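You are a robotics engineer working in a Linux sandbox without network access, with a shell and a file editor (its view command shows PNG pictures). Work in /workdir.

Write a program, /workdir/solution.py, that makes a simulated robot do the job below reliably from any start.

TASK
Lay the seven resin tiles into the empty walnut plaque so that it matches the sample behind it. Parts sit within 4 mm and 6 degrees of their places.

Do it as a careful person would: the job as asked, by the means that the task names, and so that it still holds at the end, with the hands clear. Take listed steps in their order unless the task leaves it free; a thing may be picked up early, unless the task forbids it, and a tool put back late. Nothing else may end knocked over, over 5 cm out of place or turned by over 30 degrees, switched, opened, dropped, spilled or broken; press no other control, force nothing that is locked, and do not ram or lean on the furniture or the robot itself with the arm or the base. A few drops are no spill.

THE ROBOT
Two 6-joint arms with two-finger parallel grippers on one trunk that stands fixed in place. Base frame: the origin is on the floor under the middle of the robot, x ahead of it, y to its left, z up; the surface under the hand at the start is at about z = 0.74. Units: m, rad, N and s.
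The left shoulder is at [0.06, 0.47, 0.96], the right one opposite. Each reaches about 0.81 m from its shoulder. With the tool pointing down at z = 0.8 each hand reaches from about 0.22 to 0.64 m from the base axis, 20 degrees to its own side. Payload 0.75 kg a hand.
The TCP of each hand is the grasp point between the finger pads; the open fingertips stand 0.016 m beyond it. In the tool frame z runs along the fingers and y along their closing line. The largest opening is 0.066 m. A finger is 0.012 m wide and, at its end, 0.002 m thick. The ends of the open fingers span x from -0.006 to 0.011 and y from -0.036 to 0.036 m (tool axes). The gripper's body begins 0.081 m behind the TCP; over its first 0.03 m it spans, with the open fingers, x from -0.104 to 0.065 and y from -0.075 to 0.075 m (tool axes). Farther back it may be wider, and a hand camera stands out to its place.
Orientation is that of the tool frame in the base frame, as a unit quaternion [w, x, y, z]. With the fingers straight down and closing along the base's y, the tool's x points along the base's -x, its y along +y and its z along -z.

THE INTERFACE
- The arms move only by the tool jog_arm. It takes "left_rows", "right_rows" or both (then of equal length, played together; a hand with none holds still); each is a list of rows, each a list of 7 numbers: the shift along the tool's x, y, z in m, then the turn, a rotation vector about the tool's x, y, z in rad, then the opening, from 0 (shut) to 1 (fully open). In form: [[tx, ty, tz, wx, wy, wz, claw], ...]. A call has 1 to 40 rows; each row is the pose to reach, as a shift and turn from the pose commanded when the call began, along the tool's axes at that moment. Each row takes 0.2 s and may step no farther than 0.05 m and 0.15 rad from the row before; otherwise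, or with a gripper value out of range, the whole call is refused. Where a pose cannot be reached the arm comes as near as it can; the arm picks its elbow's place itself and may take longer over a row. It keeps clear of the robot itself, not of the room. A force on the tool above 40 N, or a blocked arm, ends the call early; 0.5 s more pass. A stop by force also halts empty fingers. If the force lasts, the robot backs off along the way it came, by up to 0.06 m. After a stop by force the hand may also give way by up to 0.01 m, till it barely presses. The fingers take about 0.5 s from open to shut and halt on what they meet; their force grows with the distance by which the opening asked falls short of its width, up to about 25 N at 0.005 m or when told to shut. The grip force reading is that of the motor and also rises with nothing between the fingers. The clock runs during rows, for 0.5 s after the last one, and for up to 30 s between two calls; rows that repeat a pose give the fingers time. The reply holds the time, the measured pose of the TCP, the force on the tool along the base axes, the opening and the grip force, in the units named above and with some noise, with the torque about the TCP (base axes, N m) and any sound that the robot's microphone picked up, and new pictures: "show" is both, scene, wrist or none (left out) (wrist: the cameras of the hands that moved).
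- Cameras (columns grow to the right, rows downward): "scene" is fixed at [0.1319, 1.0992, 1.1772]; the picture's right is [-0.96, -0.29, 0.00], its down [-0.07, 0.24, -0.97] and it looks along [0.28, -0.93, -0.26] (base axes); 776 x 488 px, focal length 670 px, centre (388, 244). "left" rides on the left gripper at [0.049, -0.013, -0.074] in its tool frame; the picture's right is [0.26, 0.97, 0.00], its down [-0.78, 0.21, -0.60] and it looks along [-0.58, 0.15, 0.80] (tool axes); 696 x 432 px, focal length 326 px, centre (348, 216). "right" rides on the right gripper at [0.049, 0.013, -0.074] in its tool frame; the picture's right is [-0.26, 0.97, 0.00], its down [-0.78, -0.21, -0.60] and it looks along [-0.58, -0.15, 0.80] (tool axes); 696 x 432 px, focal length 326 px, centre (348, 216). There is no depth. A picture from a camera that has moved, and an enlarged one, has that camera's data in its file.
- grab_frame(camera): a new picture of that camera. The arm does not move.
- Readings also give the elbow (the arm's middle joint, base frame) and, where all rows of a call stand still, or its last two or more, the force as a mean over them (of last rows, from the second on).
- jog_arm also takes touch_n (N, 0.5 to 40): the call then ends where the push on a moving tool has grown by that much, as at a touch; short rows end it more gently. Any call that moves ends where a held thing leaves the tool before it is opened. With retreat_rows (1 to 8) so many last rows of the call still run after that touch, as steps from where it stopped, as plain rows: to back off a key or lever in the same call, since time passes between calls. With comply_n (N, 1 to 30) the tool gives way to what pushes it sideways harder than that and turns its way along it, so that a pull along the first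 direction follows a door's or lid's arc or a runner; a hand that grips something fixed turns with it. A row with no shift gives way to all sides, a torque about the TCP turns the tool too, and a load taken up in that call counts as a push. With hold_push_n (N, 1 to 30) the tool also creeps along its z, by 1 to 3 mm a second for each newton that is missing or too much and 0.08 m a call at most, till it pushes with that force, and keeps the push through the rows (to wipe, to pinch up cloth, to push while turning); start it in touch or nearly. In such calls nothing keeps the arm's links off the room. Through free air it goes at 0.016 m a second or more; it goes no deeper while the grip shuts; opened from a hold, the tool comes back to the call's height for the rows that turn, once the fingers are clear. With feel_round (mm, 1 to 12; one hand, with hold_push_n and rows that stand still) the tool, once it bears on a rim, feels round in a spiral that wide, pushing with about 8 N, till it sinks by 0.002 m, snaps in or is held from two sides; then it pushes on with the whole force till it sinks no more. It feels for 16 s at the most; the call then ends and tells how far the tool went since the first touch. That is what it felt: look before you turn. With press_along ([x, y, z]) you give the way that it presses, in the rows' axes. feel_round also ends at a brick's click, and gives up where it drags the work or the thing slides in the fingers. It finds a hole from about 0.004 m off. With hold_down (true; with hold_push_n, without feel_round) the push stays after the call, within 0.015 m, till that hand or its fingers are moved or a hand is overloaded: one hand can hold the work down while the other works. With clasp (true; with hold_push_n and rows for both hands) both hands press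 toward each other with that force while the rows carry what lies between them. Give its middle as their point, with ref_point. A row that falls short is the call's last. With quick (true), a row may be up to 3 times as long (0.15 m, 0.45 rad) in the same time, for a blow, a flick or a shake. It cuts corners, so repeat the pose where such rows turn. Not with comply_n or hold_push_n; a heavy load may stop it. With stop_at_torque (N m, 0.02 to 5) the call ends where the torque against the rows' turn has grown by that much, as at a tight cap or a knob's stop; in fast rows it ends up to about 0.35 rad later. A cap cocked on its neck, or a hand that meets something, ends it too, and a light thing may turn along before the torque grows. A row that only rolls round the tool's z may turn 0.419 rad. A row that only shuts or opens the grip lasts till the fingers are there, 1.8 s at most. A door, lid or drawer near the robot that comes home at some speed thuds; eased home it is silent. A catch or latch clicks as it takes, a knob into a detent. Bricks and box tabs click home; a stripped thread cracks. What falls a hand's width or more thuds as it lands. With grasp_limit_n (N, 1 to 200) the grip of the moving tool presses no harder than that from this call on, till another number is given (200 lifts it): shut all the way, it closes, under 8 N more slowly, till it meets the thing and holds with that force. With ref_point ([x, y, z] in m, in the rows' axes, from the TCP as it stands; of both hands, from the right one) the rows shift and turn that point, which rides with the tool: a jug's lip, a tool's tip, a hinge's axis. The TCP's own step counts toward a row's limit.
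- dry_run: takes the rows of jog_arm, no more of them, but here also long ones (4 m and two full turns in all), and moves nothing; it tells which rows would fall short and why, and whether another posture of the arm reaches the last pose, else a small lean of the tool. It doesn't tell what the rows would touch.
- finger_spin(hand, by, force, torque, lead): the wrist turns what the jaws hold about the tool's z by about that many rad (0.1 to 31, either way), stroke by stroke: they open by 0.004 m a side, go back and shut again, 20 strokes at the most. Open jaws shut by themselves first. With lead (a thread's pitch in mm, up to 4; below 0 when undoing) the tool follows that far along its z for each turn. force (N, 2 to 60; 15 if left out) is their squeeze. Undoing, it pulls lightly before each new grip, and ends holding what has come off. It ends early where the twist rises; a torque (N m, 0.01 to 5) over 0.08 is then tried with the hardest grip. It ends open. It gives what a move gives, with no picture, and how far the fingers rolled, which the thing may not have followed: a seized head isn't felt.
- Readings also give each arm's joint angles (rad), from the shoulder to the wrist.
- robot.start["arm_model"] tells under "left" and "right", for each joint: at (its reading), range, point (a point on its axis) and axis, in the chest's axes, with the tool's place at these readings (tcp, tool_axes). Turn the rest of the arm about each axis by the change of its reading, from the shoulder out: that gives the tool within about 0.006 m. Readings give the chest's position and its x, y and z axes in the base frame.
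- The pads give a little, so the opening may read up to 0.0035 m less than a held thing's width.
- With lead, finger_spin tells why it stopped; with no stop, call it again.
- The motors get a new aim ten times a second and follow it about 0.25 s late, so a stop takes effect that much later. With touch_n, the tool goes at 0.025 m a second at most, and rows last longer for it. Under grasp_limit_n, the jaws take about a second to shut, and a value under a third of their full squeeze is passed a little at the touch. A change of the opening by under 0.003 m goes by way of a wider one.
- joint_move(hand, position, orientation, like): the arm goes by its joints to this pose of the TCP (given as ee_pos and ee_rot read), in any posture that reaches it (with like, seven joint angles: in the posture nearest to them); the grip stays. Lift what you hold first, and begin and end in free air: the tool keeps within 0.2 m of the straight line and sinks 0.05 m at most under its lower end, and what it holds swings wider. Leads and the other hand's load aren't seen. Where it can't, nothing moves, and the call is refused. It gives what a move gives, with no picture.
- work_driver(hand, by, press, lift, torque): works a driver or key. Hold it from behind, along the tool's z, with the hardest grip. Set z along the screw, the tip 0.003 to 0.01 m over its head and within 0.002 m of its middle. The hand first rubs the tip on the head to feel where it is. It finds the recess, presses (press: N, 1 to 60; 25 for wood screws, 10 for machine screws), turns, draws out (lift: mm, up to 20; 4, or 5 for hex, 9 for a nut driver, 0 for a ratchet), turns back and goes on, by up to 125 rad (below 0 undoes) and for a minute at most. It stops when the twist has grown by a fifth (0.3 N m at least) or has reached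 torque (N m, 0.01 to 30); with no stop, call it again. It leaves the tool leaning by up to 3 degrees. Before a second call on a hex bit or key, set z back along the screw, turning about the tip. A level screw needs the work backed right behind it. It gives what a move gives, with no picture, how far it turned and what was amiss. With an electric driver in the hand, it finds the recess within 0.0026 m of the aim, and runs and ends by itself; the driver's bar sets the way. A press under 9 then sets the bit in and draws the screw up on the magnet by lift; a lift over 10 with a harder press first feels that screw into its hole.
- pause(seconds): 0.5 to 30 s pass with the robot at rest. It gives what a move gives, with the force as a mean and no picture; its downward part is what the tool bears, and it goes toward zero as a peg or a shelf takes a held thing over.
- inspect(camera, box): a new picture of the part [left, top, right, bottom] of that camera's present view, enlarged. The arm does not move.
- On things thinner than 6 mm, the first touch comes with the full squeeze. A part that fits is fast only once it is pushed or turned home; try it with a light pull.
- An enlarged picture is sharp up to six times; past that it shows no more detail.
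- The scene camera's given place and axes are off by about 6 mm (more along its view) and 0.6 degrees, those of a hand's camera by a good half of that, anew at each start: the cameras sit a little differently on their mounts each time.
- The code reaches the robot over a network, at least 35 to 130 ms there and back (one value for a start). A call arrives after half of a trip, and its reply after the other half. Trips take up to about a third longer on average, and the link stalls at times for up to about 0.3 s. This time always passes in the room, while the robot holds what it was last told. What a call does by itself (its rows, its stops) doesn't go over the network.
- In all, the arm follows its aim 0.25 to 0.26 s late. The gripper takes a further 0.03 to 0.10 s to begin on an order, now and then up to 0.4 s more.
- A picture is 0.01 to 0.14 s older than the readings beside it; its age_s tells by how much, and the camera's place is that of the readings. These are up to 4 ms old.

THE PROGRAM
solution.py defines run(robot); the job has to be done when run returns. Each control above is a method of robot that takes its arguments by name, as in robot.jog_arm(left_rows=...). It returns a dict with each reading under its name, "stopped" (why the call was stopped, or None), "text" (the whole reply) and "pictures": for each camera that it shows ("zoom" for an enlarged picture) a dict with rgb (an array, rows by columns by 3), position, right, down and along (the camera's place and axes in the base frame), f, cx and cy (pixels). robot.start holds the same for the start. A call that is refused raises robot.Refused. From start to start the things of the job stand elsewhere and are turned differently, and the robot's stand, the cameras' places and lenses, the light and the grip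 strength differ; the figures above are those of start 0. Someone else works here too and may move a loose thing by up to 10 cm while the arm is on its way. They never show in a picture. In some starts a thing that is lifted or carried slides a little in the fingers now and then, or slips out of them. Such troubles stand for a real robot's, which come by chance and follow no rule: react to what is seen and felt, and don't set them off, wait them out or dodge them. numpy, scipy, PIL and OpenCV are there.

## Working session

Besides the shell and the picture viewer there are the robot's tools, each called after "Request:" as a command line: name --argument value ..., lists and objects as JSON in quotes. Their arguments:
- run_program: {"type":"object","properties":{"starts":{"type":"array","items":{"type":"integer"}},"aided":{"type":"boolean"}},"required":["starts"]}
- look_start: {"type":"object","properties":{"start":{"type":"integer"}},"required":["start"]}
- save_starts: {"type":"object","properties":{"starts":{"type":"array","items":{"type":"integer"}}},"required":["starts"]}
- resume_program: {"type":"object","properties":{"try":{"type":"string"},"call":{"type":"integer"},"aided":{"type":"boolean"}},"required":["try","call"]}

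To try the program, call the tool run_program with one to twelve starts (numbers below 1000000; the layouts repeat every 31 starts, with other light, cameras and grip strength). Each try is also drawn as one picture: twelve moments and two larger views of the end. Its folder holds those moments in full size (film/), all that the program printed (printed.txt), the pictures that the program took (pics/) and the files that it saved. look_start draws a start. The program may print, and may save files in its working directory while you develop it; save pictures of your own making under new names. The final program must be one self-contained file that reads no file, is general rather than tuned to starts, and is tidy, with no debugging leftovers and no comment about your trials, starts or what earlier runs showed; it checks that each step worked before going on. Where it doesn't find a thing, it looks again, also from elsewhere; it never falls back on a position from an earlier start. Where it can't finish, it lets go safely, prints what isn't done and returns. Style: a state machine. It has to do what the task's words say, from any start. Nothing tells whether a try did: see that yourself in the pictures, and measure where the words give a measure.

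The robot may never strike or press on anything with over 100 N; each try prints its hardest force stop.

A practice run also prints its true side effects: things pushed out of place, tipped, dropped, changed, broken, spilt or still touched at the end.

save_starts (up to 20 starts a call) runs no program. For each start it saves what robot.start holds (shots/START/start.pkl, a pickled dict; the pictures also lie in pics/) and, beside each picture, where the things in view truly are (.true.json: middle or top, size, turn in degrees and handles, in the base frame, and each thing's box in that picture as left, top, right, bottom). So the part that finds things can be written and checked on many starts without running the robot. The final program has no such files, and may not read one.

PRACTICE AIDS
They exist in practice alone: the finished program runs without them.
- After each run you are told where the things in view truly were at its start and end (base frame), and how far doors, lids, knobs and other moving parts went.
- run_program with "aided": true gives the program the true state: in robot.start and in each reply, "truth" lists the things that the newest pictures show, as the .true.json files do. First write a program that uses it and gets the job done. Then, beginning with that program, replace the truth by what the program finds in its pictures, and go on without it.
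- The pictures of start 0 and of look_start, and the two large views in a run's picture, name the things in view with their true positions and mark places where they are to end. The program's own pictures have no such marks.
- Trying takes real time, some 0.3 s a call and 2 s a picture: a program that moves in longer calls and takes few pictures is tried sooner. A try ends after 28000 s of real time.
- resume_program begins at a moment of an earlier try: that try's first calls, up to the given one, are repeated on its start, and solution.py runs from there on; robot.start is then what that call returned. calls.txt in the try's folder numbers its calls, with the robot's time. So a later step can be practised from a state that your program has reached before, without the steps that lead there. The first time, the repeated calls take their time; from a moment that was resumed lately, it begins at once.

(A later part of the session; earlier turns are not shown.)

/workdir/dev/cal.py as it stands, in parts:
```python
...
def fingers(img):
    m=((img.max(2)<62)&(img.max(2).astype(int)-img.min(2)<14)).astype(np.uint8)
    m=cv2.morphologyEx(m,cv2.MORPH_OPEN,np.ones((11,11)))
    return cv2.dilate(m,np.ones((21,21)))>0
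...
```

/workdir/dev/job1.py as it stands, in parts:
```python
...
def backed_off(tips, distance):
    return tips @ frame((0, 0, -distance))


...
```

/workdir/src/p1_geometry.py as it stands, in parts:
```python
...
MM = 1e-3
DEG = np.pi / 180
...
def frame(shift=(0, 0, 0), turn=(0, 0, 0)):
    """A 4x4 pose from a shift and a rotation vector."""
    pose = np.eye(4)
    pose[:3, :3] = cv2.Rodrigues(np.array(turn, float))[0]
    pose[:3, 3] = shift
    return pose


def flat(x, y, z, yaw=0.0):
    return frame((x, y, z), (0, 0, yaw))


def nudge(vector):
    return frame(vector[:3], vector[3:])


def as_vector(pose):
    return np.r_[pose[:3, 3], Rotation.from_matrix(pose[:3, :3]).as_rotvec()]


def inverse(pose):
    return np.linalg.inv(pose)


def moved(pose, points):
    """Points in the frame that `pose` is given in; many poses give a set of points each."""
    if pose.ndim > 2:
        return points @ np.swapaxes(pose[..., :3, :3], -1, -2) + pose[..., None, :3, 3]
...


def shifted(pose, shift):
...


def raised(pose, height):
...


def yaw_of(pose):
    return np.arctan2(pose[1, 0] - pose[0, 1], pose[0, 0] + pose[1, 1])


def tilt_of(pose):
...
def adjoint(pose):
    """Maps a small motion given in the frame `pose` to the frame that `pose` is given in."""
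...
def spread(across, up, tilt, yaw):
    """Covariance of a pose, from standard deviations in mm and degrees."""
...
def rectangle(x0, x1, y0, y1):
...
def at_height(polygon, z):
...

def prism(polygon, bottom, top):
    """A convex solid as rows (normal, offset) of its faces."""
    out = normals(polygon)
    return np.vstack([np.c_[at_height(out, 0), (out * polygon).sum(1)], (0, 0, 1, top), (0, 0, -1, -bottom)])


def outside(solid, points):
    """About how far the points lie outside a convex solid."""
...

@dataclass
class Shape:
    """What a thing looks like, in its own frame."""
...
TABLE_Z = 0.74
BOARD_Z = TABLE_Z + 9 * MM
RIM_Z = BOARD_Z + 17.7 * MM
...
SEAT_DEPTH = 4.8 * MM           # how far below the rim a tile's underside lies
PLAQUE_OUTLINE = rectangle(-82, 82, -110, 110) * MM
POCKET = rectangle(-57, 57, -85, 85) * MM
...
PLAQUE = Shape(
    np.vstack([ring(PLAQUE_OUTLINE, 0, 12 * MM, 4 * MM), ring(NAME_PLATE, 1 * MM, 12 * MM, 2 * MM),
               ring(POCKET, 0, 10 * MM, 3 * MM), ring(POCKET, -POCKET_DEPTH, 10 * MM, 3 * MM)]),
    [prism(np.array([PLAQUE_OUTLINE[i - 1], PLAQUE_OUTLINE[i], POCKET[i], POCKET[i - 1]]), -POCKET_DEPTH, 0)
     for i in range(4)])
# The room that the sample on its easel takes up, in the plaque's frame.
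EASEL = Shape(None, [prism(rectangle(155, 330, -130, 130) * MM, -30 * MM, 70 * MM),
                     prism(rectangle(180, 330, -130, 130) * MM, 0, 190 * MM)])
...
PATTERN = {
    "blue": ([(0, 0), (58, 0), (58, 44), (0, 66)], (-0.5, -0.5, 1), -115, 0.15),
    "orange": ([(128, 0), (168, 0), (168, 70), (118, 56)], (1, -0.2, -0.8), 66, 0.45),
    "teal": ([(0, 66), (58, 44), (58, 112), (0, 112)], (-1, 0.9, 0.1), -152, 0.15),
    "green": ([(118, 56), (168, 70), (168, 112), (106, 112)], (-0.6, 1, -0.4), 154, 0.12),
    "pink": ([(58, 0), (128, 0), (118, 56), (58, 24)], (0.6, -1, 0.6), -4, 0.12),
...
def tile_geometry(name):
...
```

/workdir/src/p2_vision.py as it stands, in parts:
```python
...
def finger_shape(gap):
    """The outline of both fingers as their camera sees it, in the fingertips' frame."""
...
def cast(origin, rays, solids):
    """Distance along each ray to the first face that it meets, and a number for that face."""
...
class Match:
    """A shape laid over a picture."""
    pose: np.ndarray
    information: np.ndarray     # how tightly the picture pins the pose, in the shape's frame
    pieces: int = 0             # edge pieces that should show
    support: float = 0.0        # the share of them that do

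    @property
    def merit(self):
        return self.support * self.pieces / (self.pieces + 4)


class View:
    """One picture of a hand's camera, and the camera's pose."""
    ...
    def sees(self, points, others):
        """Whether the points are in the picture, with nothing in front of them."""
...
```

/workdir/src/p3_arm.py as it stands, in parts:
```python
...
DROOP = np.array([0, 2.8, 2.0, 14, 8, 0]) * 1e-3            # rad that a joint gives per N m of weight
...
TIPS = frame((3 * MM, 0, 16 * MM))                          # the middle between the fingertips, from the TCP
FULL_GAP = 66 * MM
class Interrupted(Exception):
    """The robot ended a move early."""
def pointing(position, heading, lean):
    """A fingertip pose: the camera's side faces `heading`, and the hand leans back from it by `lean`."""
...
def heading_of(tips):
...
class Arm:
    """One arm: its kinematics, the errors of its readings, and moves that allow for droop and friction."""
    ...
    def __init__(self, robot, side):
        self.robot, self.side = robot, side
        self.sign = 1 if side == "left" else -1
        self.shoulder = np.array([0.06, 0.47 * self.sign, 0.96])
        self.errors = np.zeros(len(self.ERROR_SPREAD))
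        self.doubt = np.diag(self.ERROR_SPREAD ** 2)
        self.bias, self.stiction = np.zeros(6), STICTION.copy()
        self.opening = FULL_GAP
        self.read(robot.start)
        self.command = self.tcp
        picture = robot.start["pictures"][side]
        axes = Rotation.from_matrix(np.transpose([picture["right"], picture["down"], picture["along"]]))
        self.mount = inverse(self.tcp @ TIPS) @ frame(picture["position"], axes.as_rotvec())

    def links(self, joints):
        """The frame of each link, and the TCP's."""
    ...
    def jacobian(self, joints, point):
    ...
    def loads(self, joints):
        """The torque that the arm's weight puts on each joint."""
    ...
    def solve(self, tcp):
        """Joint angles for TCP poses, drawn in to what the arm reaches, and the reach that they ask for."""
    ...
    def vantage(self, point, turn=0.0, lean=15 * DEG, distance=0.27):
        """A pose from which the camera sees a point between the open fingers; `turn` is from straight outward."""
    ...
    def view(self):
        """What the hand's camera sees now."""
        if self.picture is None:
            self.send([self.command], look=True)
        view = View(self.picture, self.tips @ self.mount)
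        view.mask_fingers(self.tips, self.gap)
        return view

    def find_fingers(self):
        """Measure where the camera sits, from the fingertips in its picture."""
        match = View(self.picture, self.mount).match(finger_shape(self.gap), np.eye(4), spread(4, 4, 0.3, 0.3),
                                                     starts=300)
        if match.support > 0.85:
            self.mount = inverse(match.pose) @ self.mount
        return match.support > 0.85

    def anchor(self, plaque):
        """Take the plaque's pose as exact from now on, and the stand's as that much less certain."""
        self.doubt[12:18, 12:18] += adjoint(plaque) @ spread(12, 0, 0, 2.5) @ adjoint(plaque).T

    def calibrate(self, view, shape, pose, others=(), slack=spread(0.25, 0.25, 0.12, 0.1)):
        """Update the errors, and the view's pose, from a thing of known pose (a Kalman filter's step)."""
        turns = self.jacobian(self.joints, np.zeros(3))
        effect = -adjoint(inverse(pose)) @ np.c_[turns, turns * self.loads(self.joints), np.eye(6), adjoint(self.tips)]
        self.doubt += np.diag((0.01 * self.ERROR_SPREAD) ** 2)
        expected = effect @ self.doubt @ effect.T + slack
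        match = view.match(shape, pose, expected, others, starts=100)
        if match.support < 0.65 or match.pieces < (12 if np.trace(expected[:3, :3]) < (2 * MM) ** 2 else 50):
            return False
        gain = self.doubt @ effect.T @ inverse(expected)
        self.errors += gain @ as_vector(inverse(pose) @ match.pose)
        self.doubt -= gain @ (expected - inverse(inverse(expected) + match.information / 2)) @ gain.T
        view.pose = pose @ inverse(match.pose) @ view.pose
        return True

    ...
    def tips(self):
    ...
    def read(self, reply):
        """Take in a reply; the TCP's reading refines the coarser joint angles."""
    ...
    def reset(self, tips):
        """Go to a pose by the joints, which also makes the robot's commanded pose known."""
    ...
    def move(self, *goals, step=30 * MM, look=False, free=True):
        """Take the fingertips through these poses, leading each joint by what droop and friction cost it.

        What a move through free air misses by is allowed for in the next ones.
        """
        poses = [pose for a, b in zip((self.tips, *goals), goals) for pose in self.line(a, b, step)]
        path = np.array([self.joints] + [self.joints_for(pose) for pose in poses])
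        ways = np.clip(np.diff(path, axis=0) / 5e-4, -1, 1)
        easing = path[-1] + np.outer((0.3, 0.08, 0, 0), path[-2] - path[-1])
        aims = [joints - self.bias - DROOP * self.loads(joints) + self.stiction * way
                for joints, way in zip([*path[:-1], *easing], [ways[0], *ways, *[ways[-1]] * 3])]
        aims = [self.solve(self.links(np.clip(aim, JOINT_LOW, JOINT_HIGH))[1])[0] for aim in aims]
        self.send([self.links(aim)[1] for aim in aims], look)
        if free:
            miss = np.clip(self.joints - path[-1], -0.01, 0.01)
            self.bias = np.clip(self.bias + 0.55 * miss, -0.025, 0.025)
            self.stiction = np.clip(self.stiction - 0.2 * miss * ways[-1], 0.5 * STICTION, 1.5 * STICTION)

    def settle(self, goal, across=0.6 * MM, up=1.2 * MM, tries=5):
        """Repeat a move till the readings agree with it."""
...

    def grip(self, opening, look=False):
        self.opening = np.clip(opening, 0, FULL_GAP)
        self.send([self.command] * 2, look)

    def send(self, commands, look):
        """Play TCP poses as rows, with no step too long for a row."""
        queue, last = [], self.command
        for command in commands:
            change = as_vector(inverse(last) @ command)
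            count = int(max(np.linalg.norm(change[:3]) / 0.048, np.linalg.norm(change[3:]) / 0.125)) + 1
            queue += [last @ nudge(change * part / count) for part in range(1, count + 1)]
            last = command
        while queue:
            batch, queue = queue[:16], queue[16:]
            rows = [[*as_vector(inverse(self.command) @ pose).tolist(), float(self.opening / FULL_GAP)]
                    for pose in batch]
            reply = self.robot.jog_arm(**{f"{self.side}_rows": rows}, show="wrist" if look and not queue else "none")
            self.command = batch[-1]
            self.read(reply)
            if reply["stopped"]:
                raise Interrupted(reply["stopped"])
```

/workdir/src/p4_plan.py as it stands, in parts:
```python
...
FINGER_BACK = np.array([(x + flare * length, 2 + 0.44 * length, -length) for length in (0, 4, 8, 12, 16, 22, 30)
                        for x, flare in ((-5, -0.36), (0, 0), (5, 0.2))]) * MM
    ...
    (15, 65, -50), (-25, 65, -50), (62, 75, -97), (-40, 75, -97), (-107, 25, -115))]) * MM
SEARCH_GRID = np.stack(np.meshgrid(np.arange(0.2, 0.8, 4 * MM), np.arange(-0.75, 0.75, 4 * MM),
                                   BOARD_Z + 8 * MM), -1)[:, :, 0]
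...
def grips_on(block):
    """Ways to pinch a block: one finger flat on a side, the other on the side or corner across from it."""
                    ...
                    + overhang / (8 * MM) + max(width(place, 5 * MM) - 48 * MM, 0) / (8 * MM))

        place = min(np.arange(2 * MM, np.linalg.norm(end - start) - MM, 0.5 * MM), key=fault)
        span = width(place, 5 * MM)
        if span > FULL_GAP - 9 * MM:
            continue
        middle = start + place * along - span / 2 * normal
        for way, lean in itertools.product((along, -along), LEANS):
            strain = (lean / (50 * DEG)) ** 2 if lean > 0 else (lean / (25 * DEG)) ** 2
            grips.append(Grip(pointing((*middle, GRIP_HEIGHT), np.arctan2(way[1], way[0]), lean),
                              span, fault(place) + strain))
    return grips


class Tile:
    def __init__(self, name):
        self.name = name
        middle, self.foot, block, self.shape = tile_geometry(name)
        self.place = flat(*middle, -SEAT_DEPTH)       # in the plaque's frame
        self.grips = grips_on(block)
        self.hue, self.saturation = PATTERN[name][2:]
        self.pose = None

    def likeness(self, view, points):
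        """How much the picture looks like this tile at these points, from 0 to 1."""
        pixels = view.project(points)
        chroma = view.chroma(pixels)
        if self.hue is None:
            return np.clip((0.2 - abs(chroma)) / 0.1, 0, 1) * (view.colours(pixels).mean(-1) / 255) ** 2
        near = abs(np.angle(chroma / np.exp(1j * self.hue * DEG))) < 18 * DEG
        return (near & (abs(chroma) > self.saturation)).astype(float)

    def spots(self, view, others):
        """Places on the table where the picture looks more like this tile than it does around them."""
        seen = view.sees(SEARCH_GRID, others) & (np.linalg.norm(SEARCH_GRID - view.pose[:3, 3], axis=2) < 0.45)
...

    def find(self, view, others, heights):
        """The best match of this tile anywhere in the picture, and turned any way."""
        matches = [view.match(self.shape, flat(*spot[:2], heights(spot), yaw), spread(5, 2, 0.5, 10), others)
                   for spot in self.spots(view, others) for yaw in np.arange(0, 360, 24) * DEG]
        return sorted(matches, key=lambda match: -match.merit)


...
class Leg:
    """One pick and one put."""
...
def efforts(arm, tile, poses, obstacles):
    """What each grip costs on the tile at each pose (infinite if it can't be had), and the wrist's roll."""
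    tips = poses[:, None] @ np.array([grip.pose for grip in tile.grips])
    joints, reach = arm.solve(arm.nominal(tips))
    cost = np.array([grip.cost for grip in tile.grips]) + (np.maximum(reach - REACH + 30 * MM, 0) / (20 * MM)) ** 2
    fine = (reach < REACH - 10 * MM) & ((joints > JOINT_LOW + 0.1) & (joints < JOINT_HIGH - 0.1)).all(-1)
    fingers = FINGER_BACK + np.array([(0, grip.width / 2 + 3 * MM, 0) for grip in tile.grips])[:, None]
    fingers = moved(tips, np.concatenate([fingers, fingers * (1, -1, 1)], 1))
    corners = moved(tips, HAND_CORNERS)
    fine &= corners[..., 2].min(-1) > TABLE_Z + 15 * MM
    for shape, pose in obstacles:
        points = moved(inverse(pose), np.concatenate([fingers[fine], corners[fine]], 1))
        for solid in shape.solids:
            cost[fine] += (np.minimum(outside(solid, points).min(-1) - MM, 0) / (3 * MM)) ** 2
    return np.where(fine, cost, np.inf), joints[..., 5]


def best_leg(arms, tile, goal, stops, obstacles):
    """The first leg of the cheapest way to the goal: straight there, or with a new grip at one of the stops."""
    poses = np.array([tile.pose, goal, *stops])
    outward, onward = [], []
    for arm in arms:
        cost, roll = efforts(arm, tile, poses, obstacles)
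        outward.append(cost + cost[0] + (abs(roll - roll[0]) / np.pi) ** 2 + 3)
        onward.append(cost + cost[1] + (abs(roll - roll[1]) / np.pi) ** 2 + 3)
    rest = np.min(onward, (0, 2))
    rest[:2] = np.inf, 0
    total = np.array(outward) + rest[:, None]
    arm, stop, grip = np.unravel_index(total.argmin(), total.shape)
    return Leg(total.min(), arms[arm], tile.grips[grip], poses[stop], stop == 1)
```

View /tmp/a.png

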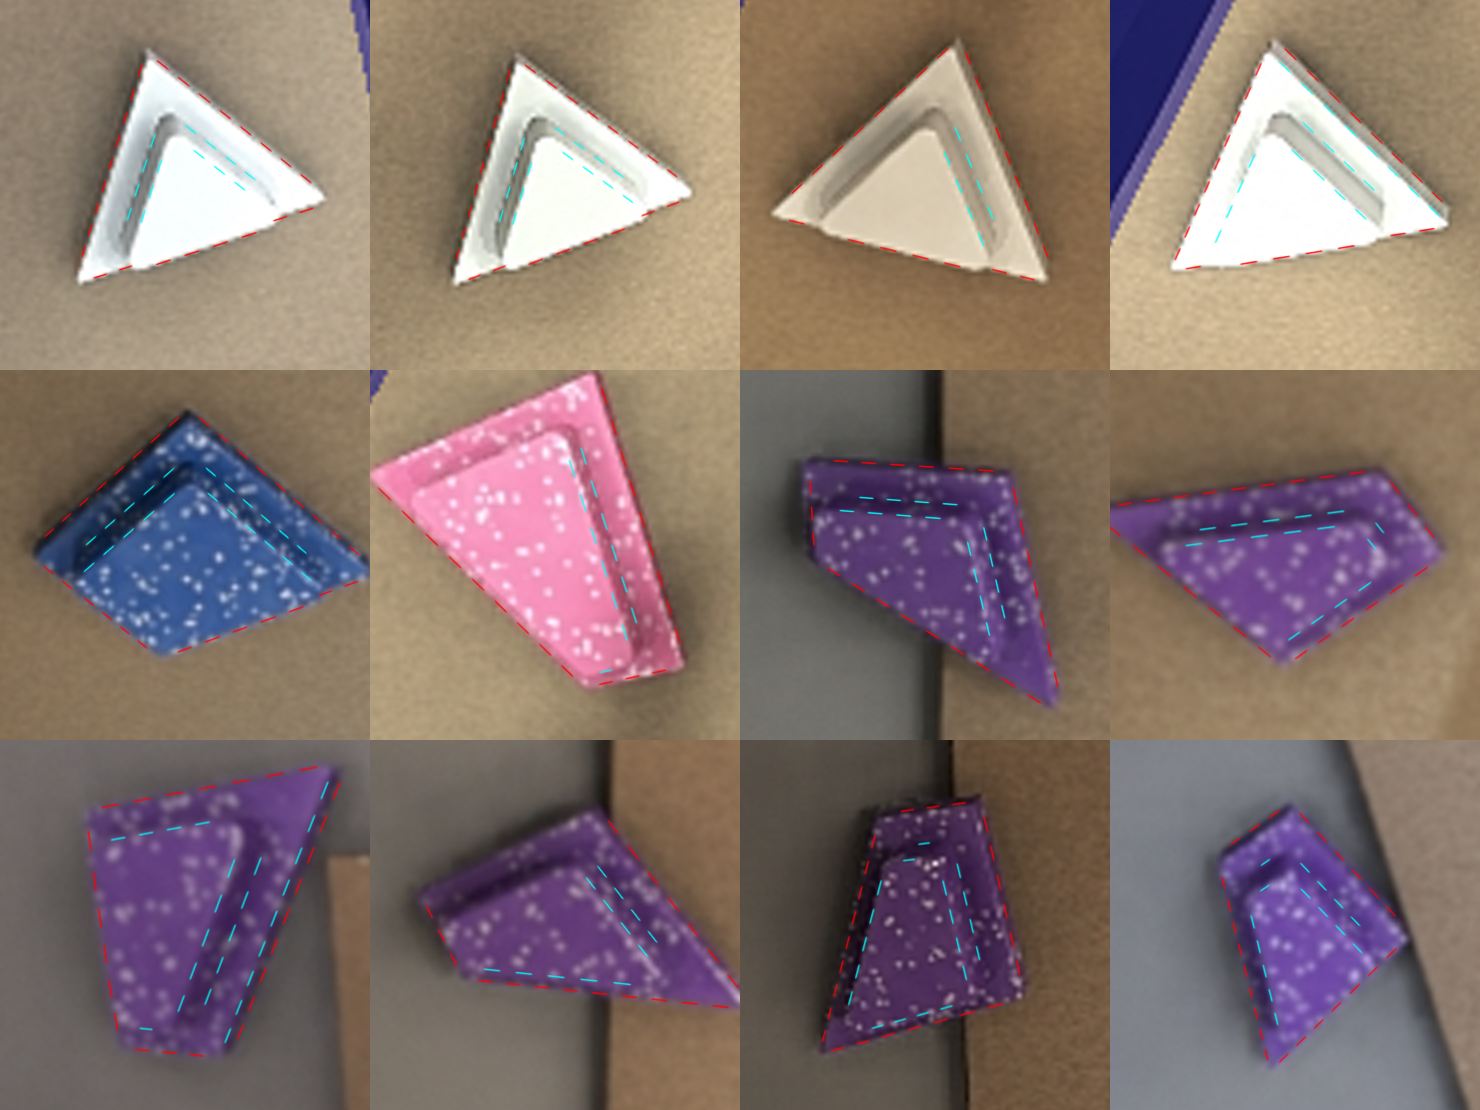

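```bash
cd /workdir && python - <<'E'
p=open('src/p1_geometry.py').read()
p=p.replace('''# The room that the sample''','''BOARD = rectangle(-125, 405, -370, 370) * MM
SAMPLE_FACE = frame((230 * MM, 0, 105 * MM), (0, -60 * DEG, 0))
# The room that the sample''')
p=p.replace('''def yaw_of''','''def backed_off(pose, distance):
    return pose @ frame((0, 0, -distance))


def levelled(pose, z):
    return flat(*pose[:2, 3], z, yaw_of(pose))


def yaw_of''')
p=p.replace('''def prism(''','''def grid(xs, ys, z):
    return np.stack(np.meshgrid(xs, ys, z), -1)[:, :, 0]


def prism(''')
open('src/p1_geometry.py','w').write(p)

p=open('src/p2_vision.py').read()
p+='''
    def refit(self, shape, guess, others, *covariances):
        """Match with ever wider doubt, and believe a wider match only if it is clearly better."""
        best = self.match(shape, guess, covariances[0], others)
        for covariance in covariances[1:]:
            wider = self.match(shape, guess, covariance, others, starts=200)
            if wider.merit > best.merit + 0.06:
                best = wider
        return best


def fused(matches, guess, covariance):
    """One pose from matches in several pictures."""
    information, pull = inverse(covariance), np.zeros(6)
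    for match in matches:
        weight = inverse(inverse(match.information / 2 + inverse(covariance)) + spread(0.3, 0.3, 0.1, 0.1))
        information = information + weight
        pull += weight @ as_vector(inverse(guess) @ match.pose)
    return guess @ nudge(np.linalg.solve(information, pull))
'''
open('src/p2_vision.py','w').write(p)

p=open('src/p3_arm.py').read()
p=p.replace("view = View(self.picture, self.tips @ self.mount)","view = View(self.picture, self.tips @ self.mount, self.grey)")
p=p.replace("        self.opening = FULL_GAP\n        self.read","        self.opening = FULL_GAP\n        self.grey = np.zeros(3)\n        self.read")
a=p.index('    def find_fingers');b=p.index('    def anchor')
p=p[:a]+'''    def find_fingers(self):
        """Over the bare table: measure where the camera sits from the fingertips, and its colour cast."""
        self.grey = np.median(self.view().rgb[100:240, 300:400], (0, 1))
        match = View(self.picture, self.mount).match(finger_shape(self.gap), np.eye(4), spread(4, 4, 0.3, 0.3),
                                                     starts=300)
        if match.support > 0.85:
            self.mount = inverse(match.pose) @ self.mount
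        return match.support > 0.85

'''+p[b:]
a=p.index('    def calibrate');b=p.index('    @property')
p=p[:a]+'''    def calibrate(self, view, plaque, others=(), match=None):
        """Update the errors, and the view's pose, from how the plaque shows (a Kalman filter's step)."""
        turns = self.jacobian(self.joints, np.zeros(3))
        effect = np.c_[turns, turns * self.loads(self.joints), np.eye(6), adjoint(self.tips)]
        effect = -adjoint(inverse(plaque)) @ effect
        self.doubt += np.diag((0.01 * self.ERROR_SPREAD) ** 2)
        expected = effect @ self.doubt @ effect.T + spread(0.25, 0.25, 0.12, 0.1)
        match = match or view.match(PLAQUE, plaque, 2 * expected, others, starts=100)
        if match.support < 0.65 or match.pieces < (12 if np.trace(expected[:3, :3]) < (2 * MM) ** 2 else 50):
            return False
        gain = self.doubt @ effect.T @ inverse(expected)
        self.errors += gain @ as_vector(inverse(plaque) @ match.pose)
        self.doubt -= gain @ (expected - inverse(inverse(expected) + match.information / 2)) @ gain.T
        view.pose = self.tips @ self.mount
        return True

'''+p[b:]
a=p.index('    def anchor');b=p.index('    def calibrate')
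p=p[:a]+'''    def anchor(self, plaque):
        """Begin a calibration that takes the plaque's pose as exact, and the stand's as that much less certain."""
        self.doubt = np.diag(self.ERROR_SPREAD ** 2)
        self.doubt[12:18, 12:18] += adjoint(plaque) @ spread(15, 0, 0, 3) @ adjoint(plaque).T

'''+p[b:]
p=p.replace('''        if free:
            miss''','''        if np.linalg.norm((self.tips - goals[-1])[:3, 3]) > 40 * MM:
            self.command = self.tcp
            raise Interrupted("the arm fell short")
        if free:
            miss''')
p=p.replace('''    def grip(''','''    def relax(self):
        """Stop pressing on anything, without moving."""
        self.send([self.links(self.joints - self.bias - DROOP * self.loads(self.joints))[1]], False)

    def grip(''')
p=p.replace('''            if reply["stopped"]:
''','''            if reply["stopped"]:
                self.command = self.tcp
''')
open('src/p3_arm.py','w').write(p)

p=open('src/p4_plan.py').read()
a=p.index('SEARCH_GRID =');b=p.index('@dataclass\nclass Grip')
p=p[:a]+'SEARCH_GRID = grid(np.arange(0.2, 0.8, 4 * MM), np.arange(-0.75, 0.75, 4 * MM), BOARD_Z + 8 * MM)\n\n\n'+p[b:]
a=p.index('    def find(');b=p.index('@dataclass\nclass Leg')
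p=p[:a]+'''    def gaps(self, poses, other):
        """How far the foot would keep from that of another tile, at each of these poses."""
        def beyond(tile, points):
            sides = tile.shape.solids[0][:-2]
            return (points @ sides[:, :3].T - sides[:, 3]).min(-2).max(-1)
        return np.maximum(beyond(other, moved(inverse(other.pose) @ poses, self.corners)),
                          beyond(self, moved(inverse(poses) @ other.pose, other.corners)))


'''+p[b:]
a=p.index('class Tile');b=p.index('    def likeness')
p=p[:a]+'''class Tile:
    def __init__(self, name):
        middle, foot, block, self.shape = tile_geometry(name)
        self.name, self.corners, self.grips = name, at_height(foot, 0), grips_on(block)
        self.hue, self.saturation = PATTERN[name][2:]
        self.place = flat(*middle, -SEAT_DEPTH)     # in the plaque's frame
        self.outward = np.r_[np.clip(middle / (28 * MM), -1, 1), 0]
        self.pose = None                            # where it was last seen
        self.lost = True
        self.seated = False                         # flat on the pocket's floor
        self.nudges = 0

'''+p[b:]
p=p.replace("    fingers = FINGER_BACK","    fine &= abs(joints[..., 3]) < 1.3\n    fingers = FINGER_BACK")
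a=p.index('def best_leg')
p=p[:a]+'''def best_leg(arms, tile, goal, stops, obstacles, direct):
    """The first leg of the cheapest way to the goal: straight there, or with a new grip at one of the stops."""
    poses = np.array([tile.pose, goal, *stops])
    outward, onward = [], []
    for arm in arms:
        cost, roll = efforts(arm, tile, poses, obstacles)
        outward.append(cost + cost[0] + (abs(roll - roll[0]) / np.pi) ** 2 + 3)
        onward.append(cost + cost[1] + (abs(roll - roll[1]) / np.pi) ** 2 + 3)
    rest = np.min(onward, (0, 2))
    rest[:2] = np.inf, 0 if direct else np.inf
    total = np.array(outward) + rest[:, None]
    arm, stop, grip = np.unravel_index(total.argmin(), total.shape)
    return Leg(total.min(), arms[arm], tile.grips[grip], poses[stop], stop == 1)
'''
p=p.replace("(lean / (25 * DEG)) ** 2","(lean / (20 * DEG)) ** 2")
open('src/p4_plan.py','w').write(p)
E
cat > src/p5_job.py <<'E'


# ---------------------------------------------------------------- the job

TRAVEL_Z = RIM_Z + 46 * MM
WALL_GAP = 1.5 * MM             # between a tile at its place and the pocket's wall
PLACE_TOLERANCE = 3.2 * MM, 3.5 * DEG
MOST_PLANS = 70


class Job:
    """The state machine. Each state is a method that does one step, checks it and returns the next state."""

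    def __init__(self, robot):
        self.robot = robot
        self.arms = [Arm(robot, side) for side in ("left", "right")]
        self.tiles = [Tile(name) for name in PATTERN]
        self.arm = self.arms[0]     # the one that is out; the other is parked
        self.plaque = None
        self.tile = self.leg = None
        self.held = None            # the gripped tile's pose in the fingertips' frame
        self.plans = self.mishaps = 0
        self.ready = False

    def run(self):
        state = self.prepare
        while state:
            try:
                state = state()
            except (Interrupted, self.robot.Refused) as reason:
                print(f"A move ended early: {reason}")
                self.mishaps += 1
                state = self.recover if self.mishaps < 20 else self.finish if self.mishaps < 23 else None

    # ------------------------------------------------------------ moving and looking

    def park_pose(self, shift=0.0):
        return pointing((0.3, (0.42 + shift) * self.arm.sign, 0.96), np.pi, 25 * DEG)

    def travel(self, goal, look=True):
        above = [raised(pose, TRAVEL_Z - pose[2, 3]) for pose in (self.arm.tips, goal) if pose[2, 3] < TRAVEL_Z]
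        self.arm.move(*above, goal, look=look)

    def use(self, arm):
        if arm is not self.arm:
            self.travel(self.park_pose(), look=False)
            self.arm = arm

    def nearest_arm(self, point):
        return min(self.arms, key=lambda arm: np.linalg.norm(point - arm.shoulder) - 0.04 * (arm is self.arm))

    def other_tiles(self, tile=None):
        return [(other.shape, other.pose) for other in self.tiles if other is not tile and not other.lost]

    def surroundings(self, tile):
        return [(PLAQUE, self.plaque), (EASEL, self.plaque), *self.other_tiles(tile)]

    def look(self):
        """The hand camera's view, with the arm calibrated anew if the plaque shows."""
        view = self.arm.view()
        if self.held is not None:
            self.tile.pose = self.arm.tips @ self.held
        self.arm.calibrate(view, self.plaque, self.other_tiles())
        return view

    def look_at(self, point, *vantage):
        self.travel(self.arm.vantage(point, *vantage))
        return self.look()

    def within(self, outline, points):
        """How far points lie inside an outline that is given in the plaque's frame."""
        return -outside(prism(outline, -1, 1), moved(inverse(self.plaque), points))

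    def ground(self, point):
        levels = ((POCKET, RIM_Z - SEAT_DEPTH), (PLAQUE_OUTLINE, RIM_Z), (BOARD, BOARD_Z))
        return next((z for outline, z in levels if self.within(outline, point) > 0), TABLE_Z)

    def locate(self, view, tile):
        """The best match of a tile anywhere in the view, turned any way, and tipped if it lies on an edge."""
        others = self.surroundings(tile)
        matches = [view.match(tile.shape, flat(*spot[:2], self.ground(spot), yaw), spread(6, 3, 1, 10), others)
                   for spot in tile.spots(view, [(EASEL, self.plaque)]) for yaw in np.arange(0, 360, 24) * DEG]
        guesses = [match.pose for match in sorted(matches, key=lambda match: -match.merit)[:4]]
        guesses = [levelled(guess, guess[2, 3]) for guess in guesses] + [tile.pose] * (tile.pose is not None)
        matches = [view.refit(tile.shape, guess, others, spread(4, 4, 0.4, 4), spread(5, 6, 9, 8))
                   for guess in guesses]
        best = max(matches, key=lambda match: match.merit - 0.06 * (tilt_of(match.pose) > 2 * DEG), default=None)
        return best if best and best.merit > 0.55 else None

    def watch_grip(self):
        """Measure how the tile sits in the fingers; False if it isn't seen there."""
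        view = self.look()
        match = view.refit(self.tile.shape, self.arm.tips @ self.held, (),
                           spread(1, 0.7, 0.6, 1.5), spread(4, 4, 6, 8))
        if self.arm.gap < 12 * MM or match.merit < 0.5:
            return False
        self.tile.pose, self.held = match.pose, inverse(self.arm.tips) @ match.pose
        return True

    def holding_at(self, pose):
        """The fingertips' pose that gives the held tile this pose."""
        return pose @ inverse(self.held)

    # ------------------------------------------------------------ the pattern

    def place_of(self, tile, outward=0.0):
        return self.plaque @ tile.place @ frame(outward * tile.outward)

    def in_place(self, tile):
        if not tile.seated:
            return False
        miss = inverse(self.place_of(tile)) @ tile.pose
        return np.hypot(*miss[:2, 3]) < PLACE_TOLERANCE[0] and abs(yaw_of(miss)) < PLACE_TOLERANCE[1]

    def on_plaque(self, tile):
        return not tile.lost and self.within(POCKET, moved(tile.pose, tile.corners)).max() > -5 * MM

    def neighbours(self, tile):
        return [other for other in self.tiles if other.seated and other is not tile]

    def entry(self, tile):
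        """The pose near its place where the tile has the most room to go down, and that room."""
        offsets = grid(*[np.linspace(-7, 7, 57) * MM] * 2, 0).reshape(-1, 3)
        poses = shifted(np.array([self.place_of(tile)] * len(offsets)), offsets)
        room = np.min([self.within(POCKET, moved(poses, tile.corners)).min(1),
                       *(tile.gaps(poses, other) for other in self.neighbours(tile))], 0)
        best = np.argmax(np.minimum(room, 4 * MM) - 0.1 * np.linalg.norm(offsets, axis=1))
        return poses[best], room[best]

    def stops(self, tile):
        """Free, level spots where the tile can be put down for a new grip, each with many turns."""
        spots = [np.array([x, y, TABLE_Z]) for x in (0.27, 0.335) for y in (-0.1, 0, 0.1)]
        spots = [spot for spot in spots if abs(self.within(BOARD, spot)) > 55 * MM and all(
            np.linalg.norm(pose[:3, 3] - spot) > 0.1 for _, pose in self.other_tiles(tile))]
        return [flat(*spot, yaw) for spot in spots[-3:] for yaw in np.arange(0, 360, 15) * DEG]

    # ------------------------------------------------------------ states: getting to know the scene

    def prepare(self):
        """Park both arms, and let each camera find its fingers."""
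        for self.arm in self.arms:
            self.arm.reset(self.park_pose())
        for self.arm in self.arms:
            for shift in (0, 0.1, -0.08):
                self.travel(self.park_pose(shift))
                if self.arm.find_fingers():
                    break
            else:
                return self.give_up(f"the {self.arm.side} camera doesn't find its fingers")
        return self.find_plaque

    def find_plaque(self):
        """Find the plaque with each arm, and calibrate the arm on it from several sides."""
        self.plaque = None
        for arm in self.arms[::-1]:
            self.use(arm)
            if not any(self.calibrate_arm(np.array([0.52, y, RIM_Z])) for y in (0, 0.12, -0.12)):
                return self.give_up(f"the {arm.side} camera doesn't find the plaque")
        return self.read_sample

    def calibrate_arm(self, point):
        arm = self.arm
        arm.errors[:] = 0
        self.travel(arm.vantage(point, 0, 15 * DEG, 0.36))
        view = arm.view()
        spots = point + grid(np.linspace(-0.08, 0.08, 5), np.linspace(-0.2, 0.2, 11), 0).reshape(-1, 3)
        match = max((view.match(PLAQUE, flat(*spot), spread(14, 8, 2.5, 5), starts=100) for spot in spots),
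                    key=lambda match: match.support * match.pieces / (match.pieces + 20))
        plaque = levelled(match.pose, RIM_Z) if self.plaque is None else self.plaque
        arm.anchor(plaque)
        if not arm.calibrate(view, plaque, match=match):
            return False
        agreed = 0
        for turn, lean, distance in ((25, 15, 0.27), (135, 30, 0.2), (-30, -10, 0.27), (-150, 30, 0.2)):
            self.travel(arm.vantage(plaque[:3, 3], turn * DEG, lean * DEG, distance))
            agreed += arm.calibrate(arm.view(), plaque)
        if agreed >= 3:
            self.plaque = plaque
        return agreed >= 3

    def read_sample(self):
        """Check that the sample shows the pattern that the tiles are cut to, and see which way up it is."""
        face = self.plaque @ SAMPLE_FACE
        points = grid(*[np.linspace(-0.11, 0.11, 74)] * 2, 0).reshape(-1, 3)
        for arm, turn in itertools.product(self.arms, (20 * DEG, 0)):
            self.use(arm)
            view = self.look_at(face[:3, 3], turn, -15 * DEG, 0.38)
            seen = points[view.sees(moved(face, points), ())]
            patches = {tile: seen[tile.likeness(view, moved(face, seen)) > 0.5] for tile in self.tiles if tile.hue}
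            pairs = np.array([(complex(*tile.place[:2, 3]), complex(*np.median(patch, 0)[:2]))
                              for tile, patch in patches.items() if len(patch) > 50])
            if len(pairs) < 4:
                continue
            cut, shown = (pairs - pairs.mean(0)).T
            for yaw in (0, np.pi):
                if abs(shown - np.cos(yaw) * cut).max() < 25 * MM:
                    for tile in self.tiles:
                        tile.place = flat(0, 0, 0, yaw) @ tile.place
                    self.ready = True
                    return self.search
        return self.give_up("the sample's pattern isn't recognised")

    def search(self):
        """Look for the lost tiles: first where they were last seen, then all over the table."""
        points = [tile.pose[:3, 3] for tile in self.tiles if tile.lost and tile.pose is not None]
        for offsets in (((-0.02, 0.22), (0, 0.38)), ((-0.17, 0.06), (0, 0), (0.12, 0.26), (-0.15, 0.3), (0, 0.52))):
            points += [moved(self.plaque, (x, side * y, 0)) for side in (1, -1) for x, y in offsets]
        merits = {tile: 0 for tile in self.tiles if tile.lost}
        for turn, point in itertools.product((0, 40 * DEG, -40 * DEG), points):
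            self.use(self.nearest_arm(point))
            view = self.look_at(np.r_[point[:2], BOARD_Z], turn, 15 * DEG, 0.3)
            for tile in merits:
                match = self.locate(view, tile)
                if match and match.merit > merits[tile]:
                    tile.pose, tile.lost, merits[tile] = match.pose, False, match.merit
            if all(merits.values()):
                return self.inspect if any(map(self.on_plaque, merits)) else self.plan
        return self.plan

    # ------------------------------------------------------------ states: one pick and put

    def plan(self):
        """Choose the next tile, the arm, the grip and where to put it."""
        waiting = [tile for tile in self.tiles if not tile.lost and not self.in_place(tile)]
        self.plans += 1
        if not waiting or self.plans > MOST_PLANS:
            return self.finish
        for tile in sorted(waiting, key=lambda tile: tile.seated or not self.on_plaque(tile)):
            goal, room = self.entry(tile)
            movable = [other for other in self.neighbours(tile) if other.nudges < 2
                       and tile.gaps(self.place_of(tile, WALL_GAP), other) < 0.8 * MM]
            direct = room > 1.2 * MM or not movable or tile.seated
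            if not direct and not self.on_plaque(tile):
                tile = min(movable, key=lambda other: tile.gaps(self.place_of(tile, WALL_GAP), other))
                goal, direct = self.place_of(tile), True
            self.tile = tile
            self.leg = best_leg(self.arms, tile, goal, self.stops(tile), self.surroundings(tile), direct)
            if np.isfinite(self.leg.cost):
                return self.approach
        return self.give_up("no grip reaches the tiles that are left")

    def approach(self):
        """Hover over the tile and measure it from close by."""
        tile = self.tile
        self.use(self.leg.arm)
        self.travel(backed_off(tile.pose @ self.leg.grip.pose, 45 * MM))
        view = self.look()
        if tile.seated:
            tile.pose = view.match(tile.shape, tile.pose, spread(1, 0.3, 0.2, 1), self.surroundings(tile)).pose
            return self.grasp
        match = self.locate(view, tile)
        if not match:
            tile.lost = True
            return self.search
        change, tile.pose = as_vector(inverse(tile.pose) @ match.pose), match.pose
        return self.grasp if np.linalg.norm(change[:3]) < 9 * MM and np.linalg.norm(change[3:]) < 5 * DEG else self.plan

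    def grasp(self):
        arm, tile, grip = self.arm, self.tile, self.leg.grip
        goal = tile.pose @ grip.pose
        arm.opening = min(grip.width + (8 if self.on_plaque(tile) else 13) * MM, FULL_GAP)
        arm.move(backed_off(goal, 15 * MM), step=10 * MM)
        arm.settle(backed_off(goal, 14 * MM), 2 * MM, 3 * MM, 2)
        arm.move(goal, step=4 * MM, free=False)
        arm.settle(goal, 1.5 * MM, 1.3 * MM, 3)
        if np.linalg.norm((arm.tips - goal)[:3, 3]) > 3.5 * MM:
            return self.withdraw
        self.held = inverse(arm.tips) @ tile.pose
        self.held[1, 3] = inverse(grip.pose)[1, 3]
        arm.grip(0)
        if abs(arm.gap - grip.width) > 4 * MM:
            return self.release
        miss = as_vector(inverse(self.place_of(tile)) @ tile.pose)
        if tile.seated and self.leg.final and np.linalg.norm(miss[:3]) < 10 * MM and abs(miss[5]) < 10 * DEG:
            tile.nudges += 1
            return self.slide
        return self.lift

    def lift(self):
        self.tile.seated = False
        start = self.arm.tips
        self.arm.move(raised(start, 22 * MM), step=6 * MM, look=True)
        if self.watch_grip():
            return self.carry
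        self.arm.move(start, step=6 * MM, free=False)
        return self.release

    def carry(self):
        self.travel(self.holding_at(raised(self.leg.target, 28 * MM)))
        if not self.watch_grip() and self.arm.gap < 12 * MM:
            return self.release
        return self.insert if self.leg.final else self.put_down

    def put_down(self):
        """Lower the tile till the table stops it."""
        for height in (8, 0, -3, -6, -9):
            goal = self.holding_at(raised(self.leg.target, height * MM))
            self.arm.move(goal, step=6 * MM, free=height > 0)
            if height <= 0 and self.arm.tips[2, 3] - goal[2, 3] > 2.5 * MM:
                break
        return self.release

    def insert(self):
        """Line the tile up just above the rim and lower it; if it catches, feel around with a light push."""
        arm = self.arm
        entry, room = self.entry(self.tile)
        arm.move(self.holding_at(raised(entry, 13 * MM)), step=5 * MM, look=True)
        self.watch_grip()
        arm.move(self.holding_at(raised(entry, 8.5 * MM)), step=3 * MM)
        arm.settle(self.holding_at(raised(entry, 8 * MM)), max(0.4 * room, 0.8 * MM), 2 * MM, 3)
        arm.move(self.holding_at(raised(entry, 1.5 * MM)), step=2 * MM, free=False)
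        for radius, height in ((0, 0.5), (2, 0.5), (3.5, 0), (5, 0), (7, -1), (0, -1)):
            if (arm.tips @ self.held)[2, 3] - entry[2, 3] < 2.8 * MM:
                return self.slide
            turns = np.linspace(0, 2 * np.pi, 9 if radius else 0)
            circle = [shifted(entry, MM * np.array([radius * np.cos(turn), radius * np.sin(turn), height]))
                      for turn in turns]
            arm.move(*map(self.holding_at, [*circle, raised(entry, height * MM)]), step=2 * MM, free=False,
                     look=radius > 0)
            if radius:
                self.watch_grip()
        return self.release

    def slide(self):
        """Ease the tile against the pocket's walls, which leaves the most room for the next ones."""
        arm, tile = self.arm, self.tile
        if len(self.neighbours(tile)) == len(self.tiles) - 1:
            goal = push = self.place_of(tile)
        else:
            goal, push = self.place_of(tile, WALL_GAP), self.place_of(tile, WALL_GAP + 2 * MM)
        for _ in range(3):
            arm.move(self.holding_at(raised(push, 1.5 * MM)), step=2 * MM, free=False)
            miss = (goal - arm.tips @ self.held)[:3, 3] * (1, 1, 0)
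            if np.linalg.norm(miss) < 1.2 * MM:
                break
            push = shifted(push, np.clip(miss, -2 * MM, 2 * MM))
        arm.move(self.holding_at(raised(push, -1.5 * MM)), step=2 * MM, free=False)
        return self.release

    def release(self):
        """Let go without pressing, and with the fingers just clear of the tile."""
        self.arm.relax()
        self.tile.pose, self.held = self.arm.tips @ self.held, None
        self.arm.grip(self.arm.gap + 8 * MM)
        return self.withdraw

    def withdraw(self):
        """Draw the fingers out along their own line, and see where the tile has been left."""
        arm, tile, start = self.arm, self.tile, self.arm.tips
        arm.move(*(backed_off(start, distance * MM) for distance in (0.5, 1.2, 2.5, 18)), step=2.5 * MM, free=False)
        arm.opening = FULL_GAP
        arm.move(backed_off(start, 60 * MM), step=10 * MM, look=True)
        if self.on_plaque(tile):
            return self.inspect
        match = self.locate(self.look(), tile)
        if not match:
            tile.lost = True
            return self.search
        tile.pose = match.pose
        return self.plan

    def inspect(self):
        """Measure every tile on the plaque from several sides, and see whether it lies flat on the floor."""
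        tiles = [tile for tile in self.tiles if self.on_plaque(tile)]
        views = [self.look()]
        for turn in (25, -30) if len(tiles) == len(self.tiles) else (10,):
            views.append(self.look_at(self.plaque[:3, 3], turn * DEG, 15 * DEG, 0.24))
        for tile in tiles:
            matches = [view.match(tile.shape, tile.pose, spread(2, 1.5, 3, 2.5), self.surroundings(tile), starts=100)
                       for view in views]
            matches = [match for match in matches if match.merit > 0.5]
            pose = fused(matches, tile.pose, spread(4, 3, 6, 5))
            tile.lost = not matches and not tile.seated
            tile.seated = not tile.lost and moved(pose, tile.corners)[:, 2].max() < RIM_Z - SEAT_DEPTH + 3 * MM
            if tile.seated:
                pose = levelled(fused(matches, levelled(pose, RIM_Z - SEAT_DEPTH), spread(4, 0.2, 0.1, 5)),
                                RIM_Z - SEAT_DEPTH)
            tile.pose = pose
        return self.search if any(tile.lost for tile in tiles) else self.plan

    # ------------------------------------------------------------ states: trouble and the end

    def recover(self):
        """After a move that ended early: rise clear, and see what the hand still holds."""
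        arm = self.arm
        if self.held is not None and arm.gap < self.leg.grip.width - 8 * MM:
            self.tile.pose, self.held = arm.tips @ self.held, None
            self.tile.lost, self.tile.seated = True, False
        arm.move(raised(arm.tips, max(TRAVEL_Z + 20 * MM - arm.tips[2, 3], 10 * MM)), step=10 * MM, free=False)
        arm.reset(arm.tcp @ TIPS)
        if self.held is not None:
            return self.carry
        arm.opening = FULL_GAP
        return self.prepare if not self.ready else self.search if any(tile.lost for tile in self.tiles) else self.plan

    def give_up(self, reason):
        print(f"Stopping: {reason}.")
        return self.finish

    def finish(self):
        """Report what isn't done, and take the hands clear."""
        left = [tile.name for tile in self.tiles if not self.in_place(tile)]
        print(f"Not in place: {', '.join(left)}." if left else "All seven tiles are in place.")
        self.travel(self.park_pose(), look=False)


def run(robot):
    Job(robot).run()
E
python - <<'E'
p=open('/workdir/src/p2_vision.py').read()
p=p.replace("inverse(match.information / 2 + inverse(covariance))","inverse(match.information / 2 + inverse(spread(30, 30, 30, 30)))")
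open('/workdir/src/p2_vision.py','w').write(p)
E
cat > dev/trace.py <<'E'


def _V(p):
    v = as_vector(p)
    return ' '.join(f'{x:.1f}' for x in np.r_[v[:3] * 1e3, v[3:] / DEG])


def _trace(name):
    f = getattr(Job, name)

    def g(self):
        _REC.log[-1].setdefault('job', []).append(dict(state=name, plaque=self.plaque, side=self.arm.side, tile=self.tile and self.tile.name, held=self.held,
            tiles={t.name: (t.pose, t.lost, t.seated) for t in self.tiles}))
        n = len(_REC.log)
        r = f(self)
        t, L = self.tile, self.leg
        s = f'#{n}-{len(_REC.log) - 1} {_REC.log[-1].get("time_s", 0):.0f}s {name}>{r and r.__name__}'
        if name == 'plan' and r.__name__ == 'approach':
            s += f' == {t.name} {L.arm.side} {"FINAL" if L.final else "stop"} c{L.cost:.1f} h{heading_of(L.grip.pose) / DEG:.0f} l{np.arcsin(L.grip.pose[2, 0]) / DEG:.0f} w{L.grip.width * 1e3:.1f} room {self.entry(t)[1] * 1e3:.1f} seated {t.seated}'
        if name in ('approach',): s += f' at {_V(t.pose)} tilt {tilt_of(t.pose) / DEG:.0f}'
        if name in ('grasp', 'lift', 'carry') and self.held is not None: s += f' gap {self.arm.gap * 1e3:.1f} held {_V(L.grip.pose @ self.held)}'
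        if name in ('insert', 'put_down') and self.held is not None: s += f' rel {_V(inverse(L.target) @ self.arm.tips @ self.held)}'
        if name in ('slide',): s += f' off {_V(inverse(self.place_of(t)) @ self.arm.tips @ self.held)}'
        if name == 'inspect':
            for u in self.tiles:
                if self.on_plaque(u):
                    v = _V(inverse(self.place_of(u)) @ u.pose).split()
                    s += f' {u.name[:2]}({",".join(v[:2] + v[5:]) if u.seated else "UP " + ",".join(v)})'
        if name == 'search': s += ' lost ' + str([u.name for u in self.tiles if u.lost])
        print(s)
        return r
    g.__name__ = name
    setattr(Job, name, g)


for _n in 'prepare find_plaque read_sample search plan approach grasp lift carry put_down insert slide release withdraw inspect recover finish'.split():
    if hasattr(Job, _n): _trace(_n)
_look = Job.look


def _look2(self, *a, **k):
    v = _look(self, *a, **k)
    _REC.log[-1]['view'] = dict(side=self.arm.side, cam=v.pose, tips=self.arm.tips, gap=self.arm.gap, grey=v.grey, plaque=self.plaque, tile=self.tile and self.tile.name,
                                held=self.held, tiles={t.name: (t.pose, t.lost, t.seated) for t in self.tiles})
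    return v


Job.look = _look2
E
cat > build.sh <<'E'
#!/bin/sh
cd /workdir
cat src/p*.py > solution.py
[ "$1" = final ] || cat dev/trace.py dev/rec.py >> solution.py
python -m pyflakes solution.py 2>/dev/null; python -m py_compile solution.py
E
chmod +x build.sh; ./build.sh
```

```text
(no output)
```

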